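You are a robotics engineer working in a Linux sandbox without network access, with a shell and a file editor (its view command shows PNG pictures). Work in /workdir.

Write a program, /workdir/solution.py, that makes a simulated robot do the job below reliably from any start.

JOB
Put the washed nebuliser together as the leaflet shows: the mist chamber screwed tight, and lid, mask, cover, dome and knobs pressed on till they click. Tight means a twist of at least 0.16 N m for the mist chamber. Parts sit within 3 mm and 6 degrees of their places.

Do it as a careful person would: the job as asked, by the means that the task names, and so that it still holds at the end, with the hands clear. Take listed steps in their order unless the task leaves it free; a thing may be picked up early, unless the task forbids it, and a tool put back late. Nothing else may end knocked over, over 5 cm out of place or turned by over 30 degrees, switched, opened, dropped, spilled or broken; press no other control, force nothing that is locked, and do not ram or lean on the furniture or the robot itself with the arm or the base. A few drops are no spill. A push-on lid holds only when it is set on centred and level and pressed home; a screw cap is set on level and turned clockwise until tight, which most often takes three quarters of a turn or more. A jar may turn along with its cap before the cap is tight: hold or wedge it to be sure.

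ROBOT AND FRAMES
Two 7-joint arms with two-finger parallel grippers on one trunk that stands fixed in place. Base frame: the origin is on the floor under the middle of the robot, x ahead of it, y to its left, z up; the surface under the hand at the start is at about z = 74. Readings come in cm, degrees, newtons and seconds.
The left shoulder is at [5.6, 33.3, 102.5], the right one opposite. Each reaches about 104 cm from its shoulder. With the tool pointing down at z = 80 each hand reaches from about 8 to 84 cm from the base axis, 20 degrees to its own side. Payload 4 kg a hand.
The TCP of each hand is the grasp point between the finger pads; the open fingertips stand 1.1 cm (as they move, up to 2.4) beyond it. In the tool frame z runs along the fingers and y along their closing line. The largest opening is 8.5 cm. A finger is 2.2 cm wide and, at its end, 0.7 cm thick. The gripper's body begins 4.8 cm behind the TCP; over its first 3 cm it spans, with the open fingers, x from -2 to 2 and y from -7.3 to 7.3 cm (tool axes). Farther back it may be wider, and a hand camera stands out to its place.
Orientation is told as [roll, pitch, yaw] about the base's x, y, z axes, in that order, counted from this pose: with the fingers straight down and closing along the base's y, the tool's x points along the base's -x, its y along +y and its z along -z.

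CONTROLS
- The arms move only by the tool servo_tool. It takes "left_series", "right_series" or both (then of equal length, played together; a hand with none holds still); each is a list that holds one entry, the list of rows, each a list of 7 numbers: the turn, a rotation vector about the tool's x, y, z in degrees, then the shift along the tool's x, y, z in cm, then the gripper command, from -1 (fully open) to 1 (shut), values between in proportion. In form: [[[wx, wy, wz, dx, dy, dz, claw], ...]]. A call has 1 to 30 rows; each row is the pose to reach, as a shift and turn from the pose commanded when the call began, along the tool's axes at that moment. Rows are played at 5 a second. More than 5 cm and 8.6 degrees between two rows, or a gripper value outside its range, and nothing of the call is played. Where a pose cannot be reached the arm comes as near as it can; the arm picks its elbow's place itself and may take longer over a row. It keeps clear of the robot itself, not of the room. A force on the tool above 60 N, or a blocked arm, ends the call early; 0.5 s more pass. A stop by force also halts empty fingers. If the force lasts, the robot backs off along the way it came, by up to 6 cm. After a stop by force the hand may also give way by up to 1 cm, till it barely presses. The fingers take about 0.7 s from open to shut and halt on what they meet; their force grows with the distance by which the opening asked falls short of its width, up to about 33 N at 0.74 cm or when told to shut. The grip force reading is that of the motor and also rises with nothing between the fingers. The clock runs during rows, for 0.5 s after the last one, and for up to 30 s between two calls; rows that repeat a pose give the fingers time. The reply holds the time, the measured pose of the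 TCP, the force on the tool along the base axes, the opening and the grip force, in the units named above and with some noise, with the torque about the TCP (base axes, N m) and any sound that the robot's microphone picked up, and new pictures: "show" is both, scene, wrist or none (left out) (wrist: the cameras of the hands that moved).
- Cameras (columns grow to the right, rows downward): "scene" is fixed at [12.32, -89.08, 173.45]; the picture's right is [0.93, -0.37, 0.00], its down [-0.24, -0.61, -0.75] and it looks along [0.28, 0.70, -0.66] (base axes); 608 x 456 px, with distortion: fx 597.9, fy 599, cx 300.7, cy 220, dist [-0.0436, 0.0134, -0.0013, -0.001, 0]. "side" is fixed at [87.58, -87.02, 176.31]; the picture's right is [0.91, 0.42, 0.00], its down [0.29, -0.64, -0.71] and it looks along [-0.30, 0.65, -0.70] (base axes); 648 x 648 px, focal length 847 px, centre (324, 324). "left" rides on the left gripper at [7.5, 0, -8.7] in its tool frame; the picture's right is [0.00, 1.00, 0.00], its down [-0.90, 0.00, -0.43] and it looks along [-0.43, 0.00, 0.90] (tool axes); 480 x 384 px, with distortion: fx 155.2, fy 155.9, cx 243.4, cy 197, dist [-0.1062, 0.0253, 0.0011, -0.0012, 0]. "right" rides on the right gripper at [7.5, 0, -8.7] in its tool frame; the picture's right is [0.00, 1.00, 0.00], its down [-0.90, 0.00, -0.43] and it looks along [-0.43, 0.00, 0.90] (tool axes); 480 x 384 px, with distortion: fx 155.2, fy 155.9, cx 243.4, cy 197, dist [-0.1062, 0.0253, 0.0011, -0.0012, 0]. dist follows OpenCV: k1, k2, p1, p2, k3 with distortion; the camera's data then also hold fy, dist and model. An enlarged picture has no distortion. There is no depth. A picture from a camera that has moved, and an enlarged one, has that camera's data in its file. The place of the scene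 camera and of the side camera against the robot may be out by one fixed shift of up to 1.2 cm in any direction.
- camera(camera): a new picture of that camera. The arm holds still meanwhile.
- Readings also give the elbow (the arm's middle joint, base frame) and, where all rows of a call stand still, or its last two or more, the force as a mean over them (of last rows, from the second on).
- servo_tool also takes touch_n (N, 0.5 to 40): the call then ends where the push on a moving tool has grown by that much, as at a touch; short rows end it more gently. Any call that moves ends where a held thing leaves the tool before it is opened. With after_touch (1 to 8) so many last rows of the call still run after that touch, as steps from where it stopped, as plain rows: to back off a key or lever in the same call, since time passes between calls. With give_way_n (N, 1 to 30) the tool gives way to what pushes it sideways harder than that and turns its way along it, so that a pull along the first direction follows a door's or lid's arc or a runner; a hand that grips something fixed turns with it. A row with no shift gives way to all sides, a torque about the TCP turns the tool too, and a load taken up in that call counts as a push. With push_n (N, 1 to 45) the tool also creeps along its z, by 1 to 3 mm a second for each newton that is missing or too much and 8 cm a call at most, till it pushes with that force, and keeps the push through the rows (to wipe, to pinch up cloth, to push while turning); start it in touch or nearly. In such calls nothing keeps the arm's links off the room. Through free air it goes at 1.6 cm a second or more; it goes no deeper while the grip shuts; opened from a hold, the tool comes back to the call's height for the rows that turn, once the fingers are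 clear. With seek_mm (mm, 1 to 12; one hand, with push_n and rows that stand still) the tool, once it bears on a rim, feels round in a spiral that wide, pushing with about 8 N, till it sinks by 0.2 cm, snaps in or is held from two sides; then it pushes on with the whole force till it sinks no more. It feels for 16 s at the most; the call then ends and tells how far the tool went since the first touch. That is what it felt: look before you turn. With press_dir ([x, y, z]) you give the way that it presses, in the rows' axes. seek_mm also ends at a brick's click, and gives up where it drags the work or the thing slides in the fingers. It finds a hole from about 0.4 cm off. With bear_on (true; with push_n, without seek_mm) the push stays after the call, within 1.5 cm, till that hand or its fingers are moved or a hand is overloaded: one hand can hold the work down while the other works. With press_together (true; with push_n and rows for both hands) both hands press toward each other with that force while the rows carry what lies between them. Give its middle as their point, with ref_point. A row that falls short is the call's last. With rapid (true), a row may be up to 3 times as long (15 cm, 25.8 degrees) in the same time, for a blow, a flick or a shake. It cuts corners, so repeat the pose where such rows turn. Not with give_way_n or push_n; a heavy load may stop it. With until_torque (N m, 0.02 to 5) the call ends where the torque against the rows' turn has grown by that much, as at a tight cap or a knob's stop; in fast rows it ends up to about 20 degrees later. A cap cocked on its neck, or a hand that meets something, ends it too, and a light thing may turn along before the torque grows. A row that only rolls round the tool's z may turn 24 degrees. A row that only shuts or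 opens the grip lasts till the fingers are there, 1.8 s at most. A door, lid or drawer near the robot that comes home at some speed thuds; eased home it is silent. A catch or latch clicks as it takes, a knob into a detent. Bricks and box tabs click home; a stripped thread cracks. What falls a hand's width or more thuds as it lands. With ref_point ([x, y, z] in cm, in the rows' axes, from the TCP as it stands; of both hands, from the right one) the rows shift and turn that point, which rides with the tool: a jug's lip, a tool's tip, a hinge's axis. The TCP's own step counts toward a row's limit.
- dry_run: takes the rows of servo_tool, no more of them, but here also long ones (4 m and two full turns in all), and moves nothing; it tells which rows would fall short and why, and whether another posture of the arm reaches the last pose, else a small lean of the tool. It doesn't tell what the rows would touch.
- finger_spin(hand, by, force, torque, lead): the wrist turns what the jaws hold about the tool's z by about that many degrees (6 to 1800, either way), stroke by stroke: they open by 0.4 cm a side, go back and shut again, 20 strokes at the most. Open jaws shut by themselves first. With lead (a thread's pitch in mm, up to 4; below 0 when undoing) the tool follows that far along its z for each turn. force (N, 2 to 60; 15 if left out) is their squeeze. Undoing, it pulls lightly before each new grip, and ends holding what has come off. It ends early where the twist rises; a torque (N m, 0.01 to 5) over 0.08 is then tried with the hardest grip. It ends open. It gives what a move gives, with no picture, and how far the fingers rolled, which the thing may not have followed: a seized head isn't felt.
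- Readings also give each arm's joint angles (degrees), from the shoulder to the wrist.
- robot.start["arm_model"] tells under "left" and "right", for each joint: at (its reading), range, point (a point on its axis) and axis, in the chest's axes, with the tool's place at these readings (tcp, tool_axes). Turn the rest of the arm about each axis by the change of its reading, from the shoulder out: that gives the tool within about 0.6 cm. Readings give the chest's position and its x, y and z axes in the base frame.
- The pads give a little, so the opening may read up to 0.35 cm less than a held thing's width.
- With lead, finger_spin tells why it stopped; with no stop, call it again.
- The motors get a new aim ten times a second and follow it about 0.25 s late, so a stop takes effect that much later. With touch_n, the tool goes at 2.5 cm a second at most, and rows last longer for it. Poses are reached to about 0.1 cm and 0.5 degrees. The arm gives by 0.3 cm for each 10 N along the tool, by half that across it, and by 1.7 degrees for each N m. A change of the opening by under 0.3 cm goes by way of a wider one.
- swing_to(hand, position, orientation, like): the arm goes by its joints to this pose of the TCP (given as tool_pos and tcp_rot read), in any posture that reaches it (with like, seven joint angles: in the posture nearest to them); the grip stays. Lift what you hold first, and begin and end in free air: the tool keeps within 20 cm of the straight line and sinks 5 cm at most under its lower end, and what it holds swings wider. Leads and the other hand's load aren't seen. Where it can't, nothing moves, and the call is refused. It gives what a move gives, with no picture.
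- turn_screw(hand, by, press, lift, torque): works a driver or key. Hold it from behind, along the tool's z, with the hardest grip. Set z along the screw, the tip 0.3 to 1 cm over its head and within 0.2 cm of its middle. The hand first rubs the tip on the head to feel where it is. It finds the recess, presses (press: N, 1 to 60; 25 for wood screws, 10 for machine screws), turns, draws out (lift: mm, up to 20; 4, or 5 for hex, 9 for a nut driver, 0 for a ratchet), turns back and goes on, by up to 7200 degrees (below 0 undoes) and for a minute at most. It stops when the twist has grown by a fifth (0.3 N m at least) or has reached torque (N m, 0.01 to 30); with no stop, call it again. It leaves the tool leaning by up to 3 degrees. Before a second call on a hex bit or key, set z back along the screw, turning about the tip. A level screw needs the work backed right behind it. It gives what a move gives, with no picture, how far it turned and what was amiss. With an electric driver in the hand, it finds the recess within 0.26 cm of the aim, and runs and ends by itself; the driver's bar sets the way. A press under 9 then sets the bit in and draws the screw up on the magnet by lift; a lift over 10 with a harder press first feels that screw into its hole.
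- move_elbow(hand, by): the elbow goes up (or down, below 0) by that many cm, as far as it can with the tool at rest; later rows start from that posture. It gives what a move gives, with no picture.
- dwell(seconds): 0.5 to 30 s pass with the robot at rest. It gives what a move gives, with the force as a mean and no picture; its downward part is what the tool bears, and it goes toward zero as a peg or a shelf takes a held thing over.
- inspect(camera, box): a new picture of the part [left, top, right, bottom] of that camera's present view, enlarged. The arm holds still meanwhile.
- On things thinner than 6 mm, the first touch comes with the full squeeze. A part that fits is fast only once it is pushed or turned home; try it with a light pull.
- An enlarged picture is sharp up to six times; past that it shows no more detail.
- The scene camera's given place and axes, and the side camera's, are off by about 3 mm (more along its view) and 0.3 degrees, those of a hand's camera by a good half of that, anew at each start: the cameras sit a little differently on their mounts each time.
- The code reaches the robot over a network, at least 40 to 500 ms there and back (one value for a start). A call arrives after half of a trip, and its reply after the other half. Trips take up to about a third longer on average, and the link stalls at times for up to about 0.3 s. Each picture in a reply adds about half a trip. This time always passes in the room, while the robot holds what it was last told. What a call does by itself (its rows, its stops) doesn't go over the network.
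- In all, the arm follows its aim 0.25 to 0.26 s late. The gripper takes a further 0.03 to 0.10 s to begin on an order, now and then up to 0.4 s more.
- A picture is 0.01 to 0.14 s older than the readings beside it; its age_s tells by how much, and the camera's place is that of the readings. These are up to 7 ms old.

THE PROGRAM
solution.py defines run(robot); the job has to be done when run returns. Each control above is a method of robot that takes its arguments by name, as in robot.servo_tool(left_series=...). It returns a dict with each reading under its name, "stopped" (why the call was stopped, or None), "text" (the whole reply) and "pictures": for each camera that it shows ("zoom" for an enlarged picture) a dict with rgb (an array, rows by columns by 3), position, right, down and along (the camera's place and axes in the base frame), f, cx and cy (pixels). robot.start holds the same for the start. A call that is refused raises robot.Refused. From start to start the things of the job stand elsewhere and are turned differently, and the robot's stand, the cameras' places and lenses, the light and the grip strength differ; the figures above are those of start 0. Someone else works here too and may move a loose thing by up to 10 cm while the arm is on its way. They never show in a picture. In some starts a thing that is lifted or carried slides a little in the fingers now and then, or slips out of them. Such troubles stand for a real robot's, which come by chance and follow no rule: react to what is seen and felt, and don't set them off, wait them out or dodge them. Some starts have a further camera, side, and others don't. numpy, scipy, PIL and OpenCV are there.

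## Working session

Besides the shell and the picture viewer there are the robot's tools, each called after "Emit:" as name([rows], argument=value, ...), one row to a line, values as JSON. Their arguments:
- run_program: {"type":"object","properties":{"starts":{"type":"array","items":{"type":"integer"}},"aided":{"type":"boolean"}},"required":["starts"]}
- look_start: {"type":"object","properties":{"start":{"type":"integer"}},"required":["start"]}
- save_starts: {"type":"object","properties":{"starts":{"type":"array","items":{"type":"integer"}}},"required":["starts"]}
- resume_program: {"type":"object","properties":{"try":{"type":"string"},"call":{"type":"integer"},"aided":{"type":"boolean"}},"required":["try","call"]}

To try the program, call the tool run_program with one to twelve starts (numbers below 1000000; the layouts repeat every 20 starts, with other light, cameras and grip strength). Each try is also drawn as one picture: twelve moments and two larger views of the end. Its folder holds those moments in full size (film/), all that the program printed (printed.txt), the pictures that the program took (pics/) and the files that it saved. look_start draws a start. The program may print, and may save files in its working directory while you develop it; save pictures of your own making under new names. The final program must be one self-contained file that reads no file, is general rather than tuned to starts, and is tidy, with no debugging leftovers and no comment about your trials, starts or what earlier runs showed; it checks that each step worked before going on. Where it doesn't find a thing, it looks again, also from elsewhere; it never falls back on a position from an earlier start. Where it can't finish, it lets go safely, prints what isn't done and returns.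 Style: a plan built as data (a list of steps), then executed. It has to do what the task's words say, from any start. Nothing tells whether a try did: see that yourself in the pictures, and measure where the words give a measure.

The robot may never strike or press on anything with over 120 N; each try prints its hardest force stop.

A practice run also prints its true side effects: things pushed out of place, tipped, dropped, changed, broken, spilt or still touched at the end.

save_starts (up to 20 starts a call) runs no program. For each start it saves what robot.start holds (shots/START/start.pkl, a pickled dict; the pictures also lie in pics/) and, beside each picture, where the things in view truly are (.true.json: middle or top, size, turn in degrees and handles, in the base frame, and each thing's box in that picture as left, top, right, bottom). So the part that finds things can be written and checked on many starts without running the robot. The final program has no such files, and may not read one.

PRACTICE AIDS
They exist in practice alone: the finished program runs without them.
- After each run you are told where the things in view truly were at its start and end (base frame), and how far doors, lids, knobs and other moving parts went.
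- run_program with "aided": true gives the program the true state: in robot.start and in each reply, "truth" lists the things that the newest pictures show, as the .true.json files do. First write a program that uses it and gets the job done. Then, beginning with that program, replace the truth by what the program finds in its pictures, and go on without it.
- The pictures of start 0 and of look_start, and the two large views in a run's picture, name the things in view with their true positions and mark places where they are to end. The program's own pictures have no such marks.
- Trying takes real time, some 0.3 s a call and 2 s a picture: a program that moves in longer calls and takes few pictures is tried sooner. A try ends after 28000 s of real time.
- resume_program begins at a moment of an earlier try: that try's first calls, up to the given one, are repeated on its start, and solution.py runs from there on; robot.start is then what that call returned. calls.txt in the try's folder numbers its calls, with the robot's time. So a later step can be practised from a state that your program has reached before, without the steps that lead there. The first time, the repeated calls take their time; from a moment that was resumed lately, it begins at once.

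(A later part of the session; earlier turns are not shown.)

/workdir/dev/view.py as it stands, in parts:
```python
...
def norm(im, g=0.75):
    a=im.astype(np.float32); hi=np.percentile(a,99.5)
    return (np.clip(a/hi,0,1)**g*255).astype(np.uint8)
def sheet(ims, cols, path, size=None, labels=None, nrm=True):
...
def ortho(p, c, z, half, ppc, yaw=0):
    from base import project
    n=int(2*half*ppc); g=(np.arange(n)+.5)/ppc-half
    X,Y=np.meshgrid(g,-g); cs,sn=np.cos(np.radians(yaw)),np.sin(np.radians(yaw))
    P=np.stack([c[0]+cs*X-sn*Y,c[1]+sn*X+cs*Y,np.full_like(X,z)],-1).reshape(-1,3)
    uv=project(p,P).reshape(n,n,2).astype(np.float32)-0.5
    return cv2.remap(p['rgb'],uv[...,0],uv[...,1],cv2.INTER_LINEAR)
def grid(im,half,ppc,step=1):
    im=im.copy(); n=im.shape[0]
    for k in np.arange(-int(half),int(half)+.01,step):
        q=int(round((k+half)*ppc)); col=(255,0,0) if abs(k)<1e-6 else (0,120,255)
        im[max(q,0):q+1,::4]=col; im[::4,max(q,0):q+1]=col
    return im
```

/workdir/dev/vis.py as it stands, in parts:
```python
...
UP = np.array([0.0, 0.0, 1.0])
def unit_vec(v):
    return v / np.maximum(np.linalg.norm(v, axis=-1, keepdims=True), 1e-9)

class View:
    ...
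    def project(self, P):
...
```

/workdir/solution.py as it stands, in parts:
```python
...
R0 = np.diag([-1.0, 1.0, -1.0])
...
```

View /workdir/v/a.png

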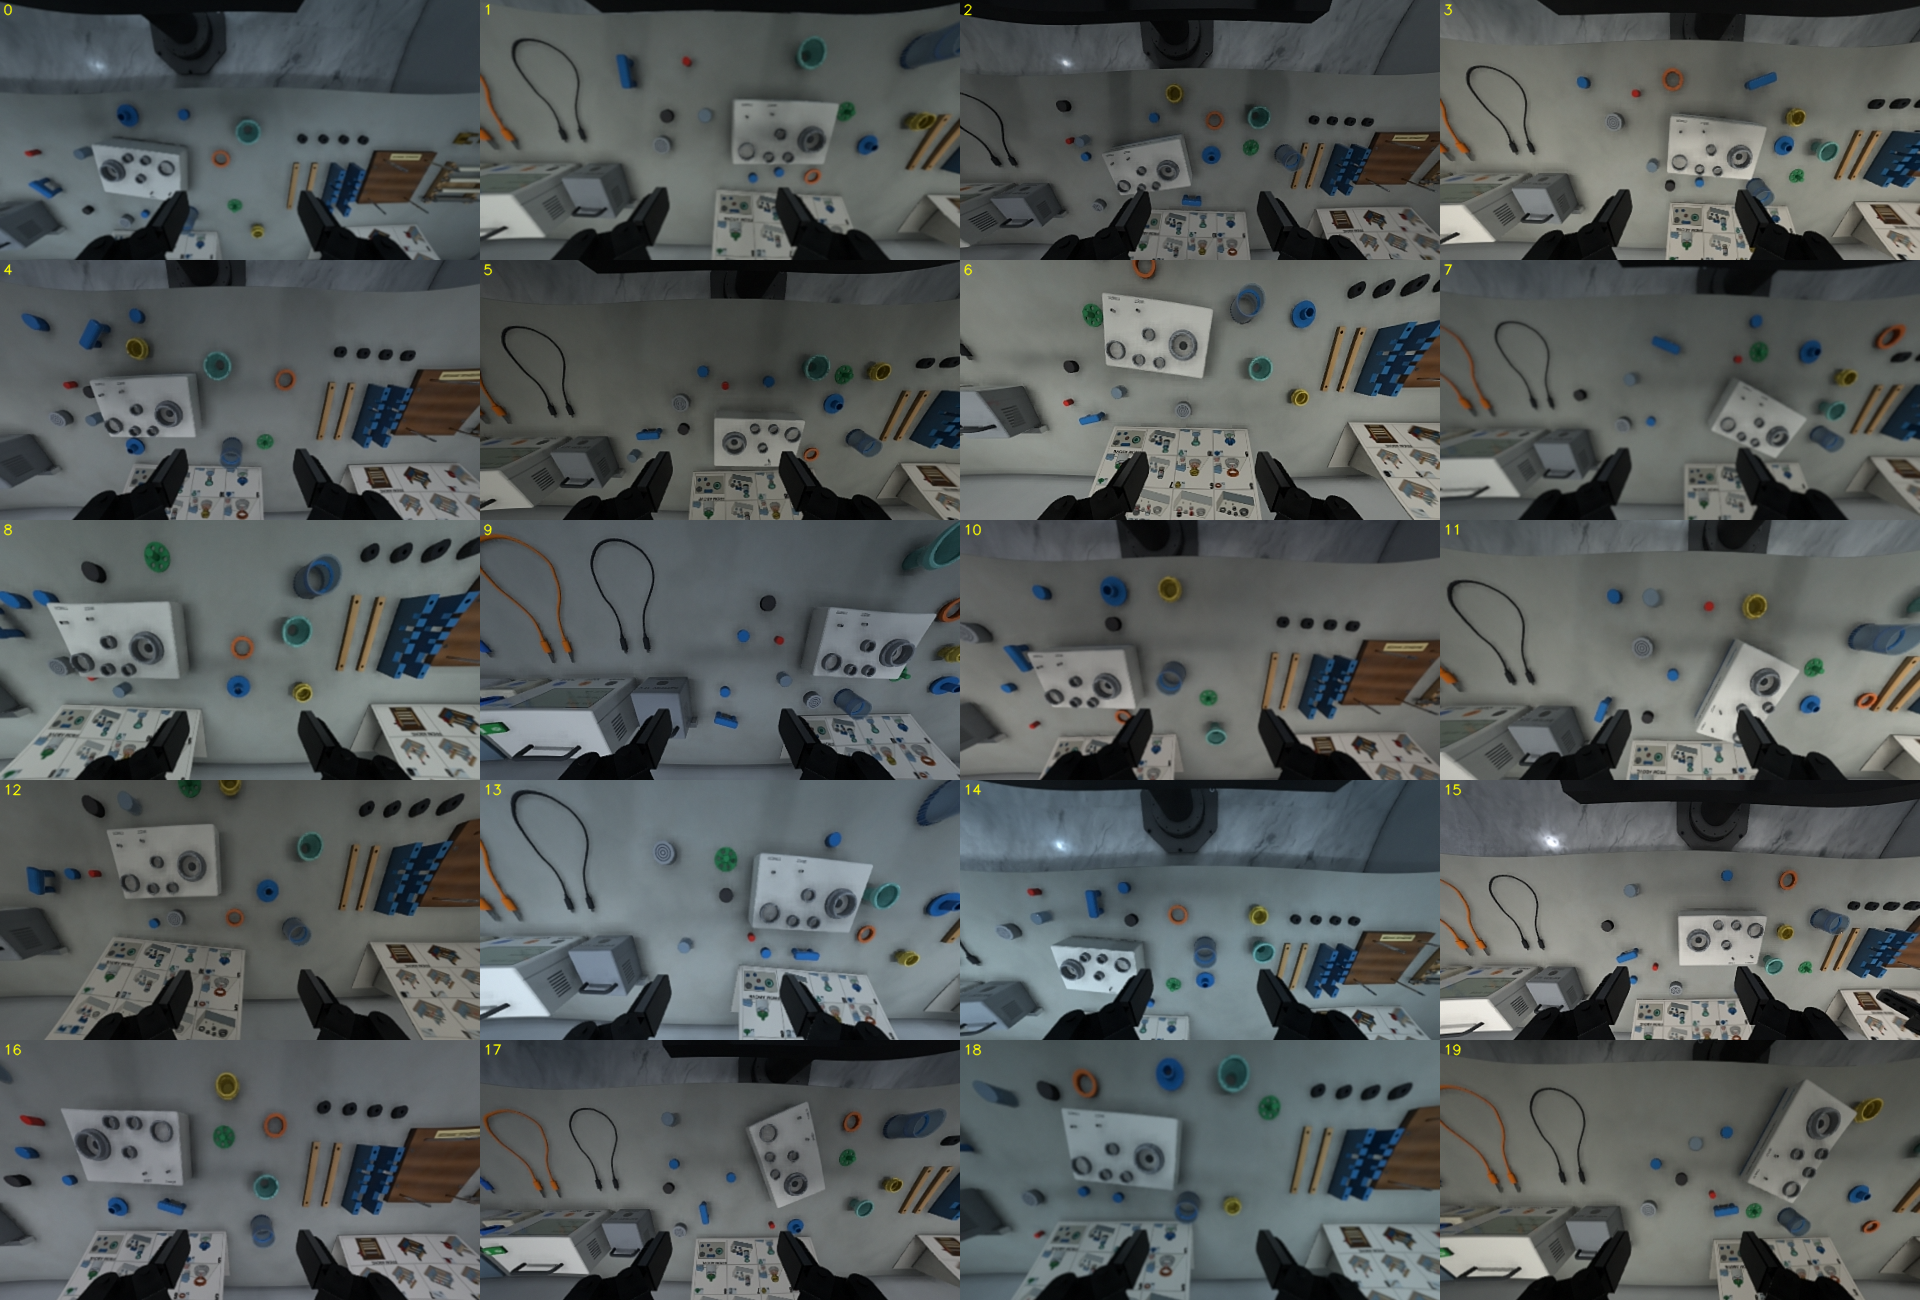

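```bash
cd /workdir; cat > dev/mot.py <<'E'
FINGERS_DOWN = np.diag([-1.0, 1.0, -1.0])

def turn(axis, degrees):
    return Rot.from_euler(axis, degrees, degrees=True).as_matrix()

def tool_axes(yaw, lean=0.0):
    return turn('z', yaw) @ turn('y', -lean) @ FINGERS_DOWN

def wrap(degrees):
    return (degrees + 180) % 360 - 180

def tip_length(width):
    return 1.1 + 5.7 * (math.sqrt(1 - (0.643 - (8.5 - width) / 11.4) ** 2) - 0.766)

class Hand:
    def __init__(self, robot, side, readings):
        self.robot, self.side, self.readings = robot, side, readings
        self.sign = 1 if side == 'left' else -1
        model = robot.start['arm_model'][side]
        joints = np.array(model['point'])
        self.shoulder = np.array(robot.start['chest position']) + [*joints[0][:2], joints[1][2]]
        self.upper, self.fore = np.linalg.norm(joints[3] - joints[1]), np.linalg.norm(joints[5] - joints[3])
        self.length = np.linalg.norm(joints[5] - model['tcp'])
        self.claw = -1.0
        self.mount = np.zeros(6)
        self.lens = View(robot.start['pictures'][side])
        self.lens.eye, self.lens.axes = (self.lens.eye - self.p) @ self.R, self.R.T @ self.lens.axes

    def read(self, name):
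        return self.readings[f'{self.side}_{name}']

    @property
    def p(self):
        return np.array(self.read('tool_pos'), float)

    @property
    def R(self):
        return turn('xyz', self.read('tcp_rot')) @ FINGERS_DOWN

    def call(self, control, **args):
        reply = getattr(self.robot, control)(**args)
        self.readings.update(reply)
        return reply

    def posture(self, p, R):
        """Span from shoulder to wrist, and the bend and roll of the wrist, with the elbow up."""
        arm = p - self.length * R[:, 2] - self.shoulder
        span = np.linalg.norm(arm)
        along = arm / span
        up = unit_vec(UP - along[2] * along)
        a = (span ** 2 + self.upper ** 2 - self.fore ** 2) / (2 * span)
        fore = unit_vec(arm - a * along - math.sqrt(max(self.upper ** 2 - a * a, 0)) * up) @ R
        return span, math.degrees(math.acos(fore[2])), -self.sign * math.degrees(math.atan2(fore[1], fore[0]))

    def bearing(self, p):
        return math.degrees(math.atan2(p[1] - self.shoulder[1], p[0] - self.shoulder[0]))

    def play(self, rows, **options):
        series = [[[float(v) for v in row] for row in rows]]
        return self.call('servo_tool', **{self.side + '_series': series}, **options)

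    def leg(self, p0, R0, roll, p1, R1, step):
        """Poses from one pose to the next, turning the way round that keeps the wrist off its stop."""
        rel = R0.T @ R1
        twist = math.degrees(math.atan2(rel[1, 0] - rel[0, 1], rel[0, 0] + rel[1, 1]))
        tilt = Rot.from_matrix(rel @ turn('z', -twist)).as_rotvec(degrees=True)
        best = None
        for angle in (twist, twist - math.copysign(360, twist)):
            n = max(1, math.ceil(max(np.linalg.norm(p1 - p0) / step, math.hypot(angle, np.linalg.norm(tilt)) / 8.0)))
            poses, end = [], roll
            for s in np.arange(1, n + 1) / n:
                poses.append((p0 + s * (p1 - p0), R0 @ Rot.from_rotvec(s * tilt, degrees=True).as_matrix() @ turn('z', s * angle)))
                end += wrap(self.posture(*poses[-1])[2] - end)
            if best is None or (abs(best[1]) > 190 and abs(end) < abs(best[1])):
                best = poses, end
        return best

    def go(self, *targets, step=4.5, rest=0, **options):
        p, R, roll, poses = self.p, self.R, self.read('joint angles')[6], []
        for p1, R1 in targets:
            p1, R1 = np.array(p1, float), R if R1 is None else R1
            more, roll = self.leg(p, R, roll, p1, R1, step)
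            poses += more
            p, R = p1, R1
        poses += [poses[-1]] * rest
        p, R = self.p, self.R
        while poses:
            batch, poses = poses[:21], poses[21:]
            rows = [[*Rot.from_matrix(R.T @ Ri).as_rotvec(degrees=True), *((pi - p) @ R), self.claw] for pi, Ri in batch]
            reply = self.play(rows, **options)
            if reply['stopped']:
                break
            p, R = batch[-1]
        return reply

    def settle(self, p, R, within=0.025):
        for _ in range(4):
            if np.linalg.norm(self.p - p) < within and Rot.from_matrix(self.R.T @ R).magnitude() < 0.004:
                break
            self.go((p, R), step=2.0, rest=1)

    def grip(self, width):
        self.claw = float(np.clip(1 - 2 * width / 8.5, -1, 1))
        return self.play([[0, 0, 0, 0, 0, 0, self.claw]] * 2)

    def unwind(self, p, R):
        like = [-self.sign * self.bearing(p), 20, 0, 85, 0, 75, self.posture(np.array(p), R)[2]]
        orientation = Rot.from_matrix(R @ FINGERS_DOWN).as_euler('xyz', degrees=True)
        return self.call('swing_to', hand=self.side, position=[float(v) for v in p],
                         orientation=[float(v) for v in orientation], like=[float(v) for v in like])

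    def zoom(self, box):
        pic = self.robot.inspect(camera=self.side, box=[int(round(v)) for v in box])['pictures']['zoom']
        return View(pic, self.mount)

    def look(self, points, margin=6):
        """An enlarged picture of the hand's camera that takes in these points."""
        uv = self.lens.project((np.array(points) - self.p) @ self.R)
        size = np.array(self.lens.rgb.shape[1::-1], float)
        low, high = uv.min(0) - margin, uv.max(0) + margin
        half = size / 2 * np.clip(((high - low) / size).max(), 1 / 6, 1)
        middle = np.clip((low + high) / 2, half, size - half)
        return self.zoom([*(middle - half), *(middle + half)])

    def tcp_for_eye(self, eye, R):
        return np.array(eye) - R @ self.lens.eye
E
cat > dev/t4.py <<'E'
import pickle
def run(robot):
    rd = dict(robot.start)
    L, A = Hand(robot,'left',rd), Hand(robot,'right',rd)
    T = robot.start['truth']; out = {'survey':[], 'unit':[]}
    def park(h): return ([30, h.sign*48, 104], tool_axes(h.sign*90))
    for h in (L,A): h.unwind(*park(h))
    U = [t for t in T if 'unit' in t['name']][0]
    c = np.array(U['centre']); Ru = turn('z',U['yaw'])
    pts = [Ru@[x,y,0]+[c[0],c[1],82] for x,y in ((-9.3,.8),(-6,4),(-6,-2.4),(-1.3,6.4),(9,5.6),(10.6,3.6),(9.3,-4.4),(3.7,-5))]
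    for h, st in ((A,[(34,-50),(60,-50),(60,-24),(34,-24),(34,0),(60,0)]),(L,[(34,44),(60,44),(60,20),(34,20)])):
        R = tool_axes(h.sign*90)
        for x,y in st:
            r = h.go((h.tcp_for_eye([x,y,108.7],R),R),rest=1)
            v = h.zoom([121,20,365,215]); out['survey'].append((h.side,v.pic,h.p,h.R))
        for k,(a,z) in enumerate(((50,101),(170,97),(110,104))):
            R = tool_axes(h.bearing(c)+h.sign*a)
            p = h.tcp_for_eye([c[0],c[1],z],R)
            while h.posture(p,R)[0]>71: p = p+unit_vec((h.shoulder-p)*[1,1,0])
            r = h.go((p,R),rest=1)
            out['unit'].append((h.side,h.look(pts).pic,h.p,h.R))
            if k==1: print(h.side,np.round(h.p-p,2),h.read('joint angles'),np.round(h.posture(p,R)))
        h.go(park(h))
    out['truth']=T
    pickle.dump(out,open('geo.pkl','wb'))
E
cat dev/vis.py dev/mot.py dev/t4.py > solution.py
```

```text
(no output)
```

Emit:
run_program(starts=[20,26,30,34], aided=true)

```text
start 20: the program ran to its end; ended at 67 s after 36 calls; force stops 0; side effects: none; picture: runs/010_start20/film.png
truly, at the start (base frame, cm): nebuliser unit middle [54.5, 5.3, 78.6], turned 82.0 degrees; tank seal middle [52.3, 26.8, 74.7], turned 136.0 degrees; solution cup middle [79.1, 38.1, 75.8], turned 20.0 degrees; splash guard middle [69.3, 30.2, 75.6], turned -176.0 degrees; air duct middle [61.9, -32.8, 76.0], turned 30.0 degrees; air filter middle [72.2, -24.1, 75.0], turned 133.0 degrees; water float middle [49.8, -30.7, 75.2], turned -112.0 degrees; mist chamber middle [72.6, 14.5, 77.7], turned 176.0 degrees; chamber lid middle [39.9, 2.7, 75.7], turned -113.0 degrees; round face mask middle [44.0, 34.2, 76.7], turned 178.0 degrees; filter cover middle [76.5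, -10.0, 75.2], turned 8.0 degrees; float dome middle [49.8, -14.2, 75.7], turned -172.0 degrees; control knob middle [40.2, 18.1, 74.9], turned 173.0 degrees; control knob middle [73.1, -1.6, 74.9], turned 45.0 degrees; thumb nut middle [46.5, 49.0, 74.8], turned 90.0 degrees; clamp bar middle [62.0, 48.5, 74.6], turned -90.0 degrees
truly, at the end (base frame, cm): nebuliser unit middle [54.5, 5.3, 78.6], turned 82.0 degrees; tank seal middle [52.3, 26.8, 74.7], turned 136.0 degrees; solution cup middle [79.1, 38.1, 75.8], turned 20.0 degrees; splash guard middle [69.3, 30.2, 75.6], turned -176.0 degrees; air duct middle [61.9, -32.8, 76.0], turned 30.0 degrees; air filter middle [72.2, -24.1, 75.0], turned 133.0 degrees; water float middle [49.8, -30.7, 75.2], turned -112.0 degrees; mist chamber middle [72.6, 14.5, 77.7], turned 176.0 degrees; chamber lid middle [39.9, 2.7, 75.7], turned -113.0 degrees; round face mask middle [44.0, 34.2, 76.7], turned 178.0 degrees; filter cover middle [76.5, -10.0, 75.2], turned 8.0 degrees; float dome middle [49.8, -14.2, 75.7], turned -172.0 degrees; control knob middle [40.2, 18.1, 74.9], turned 173.0 degrees; control knob middle [73.1, -1.6, 74.9], turned 45.0 degrees; thumb nut middle [46.5, 49.0, 74.8], turned 90.0 degrees; black lead middle [46.7, -54.0, 74.3]
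truly, parts that move: monitor switch turns from -10 (shut) to 10 (open) degrees: -10 at the start, -10 to -10 on the way, -10 at the end
right [-0.02 -0.07  0.  ] [29.7, 40.7, -12.6, 79.6, 9.5, 60.6, 4.4] [57. 60. 11.]
left [ 0.05  0.01 -0.02] [21.6, 33.6, -9.9, 92.7, 6.7, 54.1, 5.8] [51. 54. 12.]

start 26: the program ran to its end; ended at 65 s after 36 calls; force stops 0; side effects: none; picture: runs/010_start26/film.png
truly, at the start (base frame, cm): nebuliser unit middle [43.2, -7.3, 78.6], turned -99.0 degrees; tank seal middle [27.7, -10.0, 74.7], turned 147.0 degrees; solution cup middle [57.1, 30.2, 75.8], turned -4.0 degrees; splash guard middle [36.8, -24.5, 75.6], turned 170.0 degrees; air duct middle [63.7, -30.8, 76.0], turned 101.0 degrees; air filter middle [48.7, -33.5, 75.0], turned -177.0 degrees; water float middle [58.8, -37.8, 75.2], turned 21.0 degrees; mist chamber middle [36.3, 12.4, 77.7], turned -51.0 degrees; chamber lid middle [36.7, 27.5, 75.7], turned 7.0 degrees; round face mask middle [49.6, 16.8, 76.7], turned -21.0 degrees; filter cover middle [61.5, -2.8, 75.2], turned 135.0 degrees; float dome middle [56.0, -20.6, 75.7], turned 133.0 degrees; control knob middle [25.0, -19.9, 74.9], turned -151.0 degrees; control knob middle [22.7, -34.3, 74.9], turned -99.0 degrees; nebuliser leaflet middle [77.1, -4.4, 87.3], turned -91.0 degrees; battery pack middle [60.0, -57.0, 80.8], turned -90.0 degrees
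truly, at the end (base frame, cm): nebuliser unit middle [43.2, -7.3, 78.6], turned -99.0 degrees; tank seal middle [27.7, -10.0, 74.7], turned 147.0 degrees; solution cup middle [57.1, 30.2, 75.8], turned -4.0 degrees; splash guard middle [36.8, -24.5, 75.6], turned 170.0 degrees; air duct middle [63.7, -30.8, 76.0], turned 101.0 degrees; air filter middle [48.7, -33.5, 75.0], turned -177.0 degrees; water float middle [58.8, -37.8, 75.2], turned 21.0 degrees; mist chamber middle [36.3, 12.4, 77.7], turned -51.0 degrees; chamber lid middle [36.7, 27.5, 75.7], turned 7.0 degrees; round face mask middle [49.6, 16.8, 76.7], turned -21.0 degrees; filter cover middle [61.5, -2.8, 75.2], turned 135.0 degrees; float dome middle [56.0, -20.6, 75.7], turned 133.0 degrees; control knob middle [25.0, -19.9, 74.9], turned -151.0 degrees; control knob middle [22.7, -34.3, 74.9], turned -99.0 degrees; thumb nut middle [31.5, 51.0, 74.8], turned 90.0 degrees; thumb nut middle [31.5, 45.0, 74.8], turned 90.0 degrees
right [-0.01 -0.    0.06] [20.3, 23.0, -15.8, 112.8, 8.4, 45.4, 3.6] [41. 45. 12.]
left [ 0.    0.11 -0.08] [38.8, 32.7, -10.1, 94.6, 6.8, 53.2, 5.9] [50. 53. 12.]

start 30: the program ran to its end; ended at 67 s after 36 calls; force stops 0; side effects: none; picture: runs/010_start30/film.png
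truly, at the start (base frame, cm): nebuliser unit middle [54.0, -2.0, 78.6], turned -90.0 degrees; tank seal middle [68.1, 1.9, 74.7], turned 60.0 degrees; solution cup middle [35.6, 19.0, 75.8], turned -162.0 degrees; splash guard middle [61.7, 27.2, 75.6], turned -135.0 degrees; air duct middle [49.2, -20.9, 76.0], turned 12.0 degrees; air filter middle [42.0, 5.1, 75.0], turned 170.0 degrees; water float middle [71.9, -30.2, 75.2], turned 160.0 degrees; mist chamber middle [54.2, 18.3, 77.7], turned -75.0 degrees; chamber lid middle [35.4, 6.4, 75.7], turned 81.0 degrees; round face mask middle [71.6, 29.4, 76.7], turned -138.0 degrees; filter cover middle [43.5, -30.5, 75.2], turned -95.0 degrees; float dome middle [40.7, -41.6, 75.7], turned 130.0 degrees; control knob middle [34.9, -10.2, 74.9], turned 18.0 degrees; control knob middle [58.4, -31.6, 74.9], turned 69.0 degrees; clamp bar middle [57.0, 43.5, 74.6], turned -90.0 degrees; thumb nut middle [41.5, 44.0, 74.8], turned 90.0 degrees
truly, at the end (base frame, cm): nebuliser unit middle [54.0, -2.0, 78.6], turned -90.0 degrees; tank seal middle [68.1, 1.9, 74.7], turned 60.0 degrees; solution cup middle [35.6, 19.0, 75.8], turned -162.0 degrees; splash guard middle [61.7, 27.2, 75.6], turned -135.0 degrees; air duct middle [49.2, -20.9, 76.0], turned 12.0 degrees; air filter middle [42.0, 5.1, 75.0], turned 170.0 degrees; water float middle [71.9, -30.2, 75.2], turned 160.0 degrees; mist chamber middle [54.2, 18.3, 77.7], turned -75.0 degrees; chamber lid middle [35.4, 6.4, 75.7], turned 81.0 degrees; round face mask middle [71.6, 29.4, 76.7], turned -138.0 degrees; filter cover middle [43.5, -30.5, 75.2], turned -95.0 degrees; float dome middle [40.7, -41.6, 75.7], turned 130.0 degrees; control knob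 middle [34.9, -10.2, 74.9], turned 18.0 degrees; control knob middle [58.4, -31.6, 74.9], turned 69.0 degrees; thumb nut middle [41.5, 50.0, 74.8], turned 90.0 degrees; thumb nut middle [41.5, 44.0, 74.8], turned 90.0 degrees
right [ 0.16 -0.19 -0.27] [19.8, 36.3, -18.0, 90.1, 12.8, 55.4, 1.0] [52. 55. 11.]
left [ 0.03 -0.02  0.08] [27.3, 37.7, -12.1, 85.1, 8.9, 57.8, 4.3] [55. 58. 11.]

start 34: the program ran to its end; ended at 57 s after 36 calls; force stops 0; side effects: none; picture: runs/010_start34/film.png
truly, at the start (base frame, cm): nebuliser unit middle [59.7, -15.0, 78.6], turned 86.0 degrees; tank seal middle [45.7, 7.7, 74.7], turned -172.0 degrees; solution cup middle [45.4, 28.0, 75.8], turned 141.0 degrees; splash guard middle [68.5, 4.5, 75.6], turned -145.0 degrees; air duct middle [42.2, -13.3, 76.0], turned -6.0 degrees; air filter middle [46.9, -4.9, 75.0], turned -101.0 degrees; water float middle [38.8, -30.0, 75.2], turned -106.0 degrees; mist chamber middle [54.8, 14.6, 77.7], turned -72.0 degrees; chamber lid middle [66.3, 14.8, 75.7], turned 105.0 degrees; round face mask middle [54.6, 30.0, 76.7], turned 99.0 degrees; filter cover middle [49.7, -43.4, 75.2], turned -45.0 degrees; float dome middle [45.5, -30.6, 75.7], turned 114.0 degrees; control knob middle [38.7, -5.3, 74.9], turned 50.0 degrees; control knob middle [76.2, -4.1, 74.9], turned -63.0 degrees; thumb nut middle [46.5, 39.0, 74.8], turned 90.0 degrees; clamp bar middle [62.0, 38.5, 74.6], turned -90.0 degrees
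truly, at the end (base frame, cm): nebuliser unit middle [59.7, -15.0, 78.6], turned 86.0 degrees; tank seal middle [45.7, 7.7, 74.7], turned -172.0 degrees; solution cup middle [45.4, 28.0, 75.8], turned 141.0 degrees; splash guard middle [68.5, 4.5, 75.6], turned -145.0 degrees; air duct middle [42.2, -13.3, 76.0], turned -6.0 degrees; air filter middle [46.9, -4.9, 75.0], turned -101.0 degrees; water float middle [38.8, -30.0, 75.2], turned -106.0 degrees; mist chamber middle [54.8, 14.6, 77.7], turned -72.0 degrees; chamber lid middle [66.3, 14.8, 75.7], turned 105.0 degrees; round face mask middle [54.6, 30.0, 76.7], turned 99.0 degrees; filter cover middle [49.7, -43.4, 75.2], turned -45.0 degrees; float dome middle [45.5, -30.6, 75.7], turned 114.0 degrees; control knob middle [38.7, -5.3, 74.9], turned 50.0 degrees; control knob middle [76.2, -4.1, 74.9], turned -63.0 degrees; thumb nut middle [46.5, 45.0, 74.8], turned 90.0 degrees; thumb nut middle [46.5, 51.0, 74.8], turned 90.0 degrees
right [-0.05  0.06  0.01] [7.3, 35.3, -15.3, 90.8, 10.6, 55.4, 2.5] [52. 55. 12.]
left [-0.09  0.03  0.05] [34.3, 55.9, -18.1, 49.1, 15.6, 77.2, 3.4] [67. 76. 11.]
```

```bash
cd /workdir; cat > dev/g1.py <<'E'
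import sys,pickle; sys.path.insert(0,'dev')
from view import *
o=pickle.load(open('runs/010_start20/geo.pkl','rb'))
ims=[x[1]['rgb'] for x in o['survey']]
print([ (x[1]['f'],x[1]['cy']) for x in o['survey']][:2],[x[1]['f'] for x in o['unit']])
for s in (20,26,30,34):
    o=pickle.load(open(f'runs/010_start{s}/geo.pkl','rb')); U=o['truth'][0]
    a=ortho(o['unit'][0][1],U['centre'],81,12.5,19.2,U['yaw']); ims.append(grid(norm(a),12.5,19.2)[48:432])
ims+= [o['unit'][1][1]['rgb'],o['unit'][2][1]['rgb']]
sheet(ims,4,'v/a.png')
E
python3 dev/g1.py
```

```text
[(271.3, 349.4), (271.3, 349.4)] [350.1, 204.5, 301.6, 371.0, 304.0, 309.7]
```

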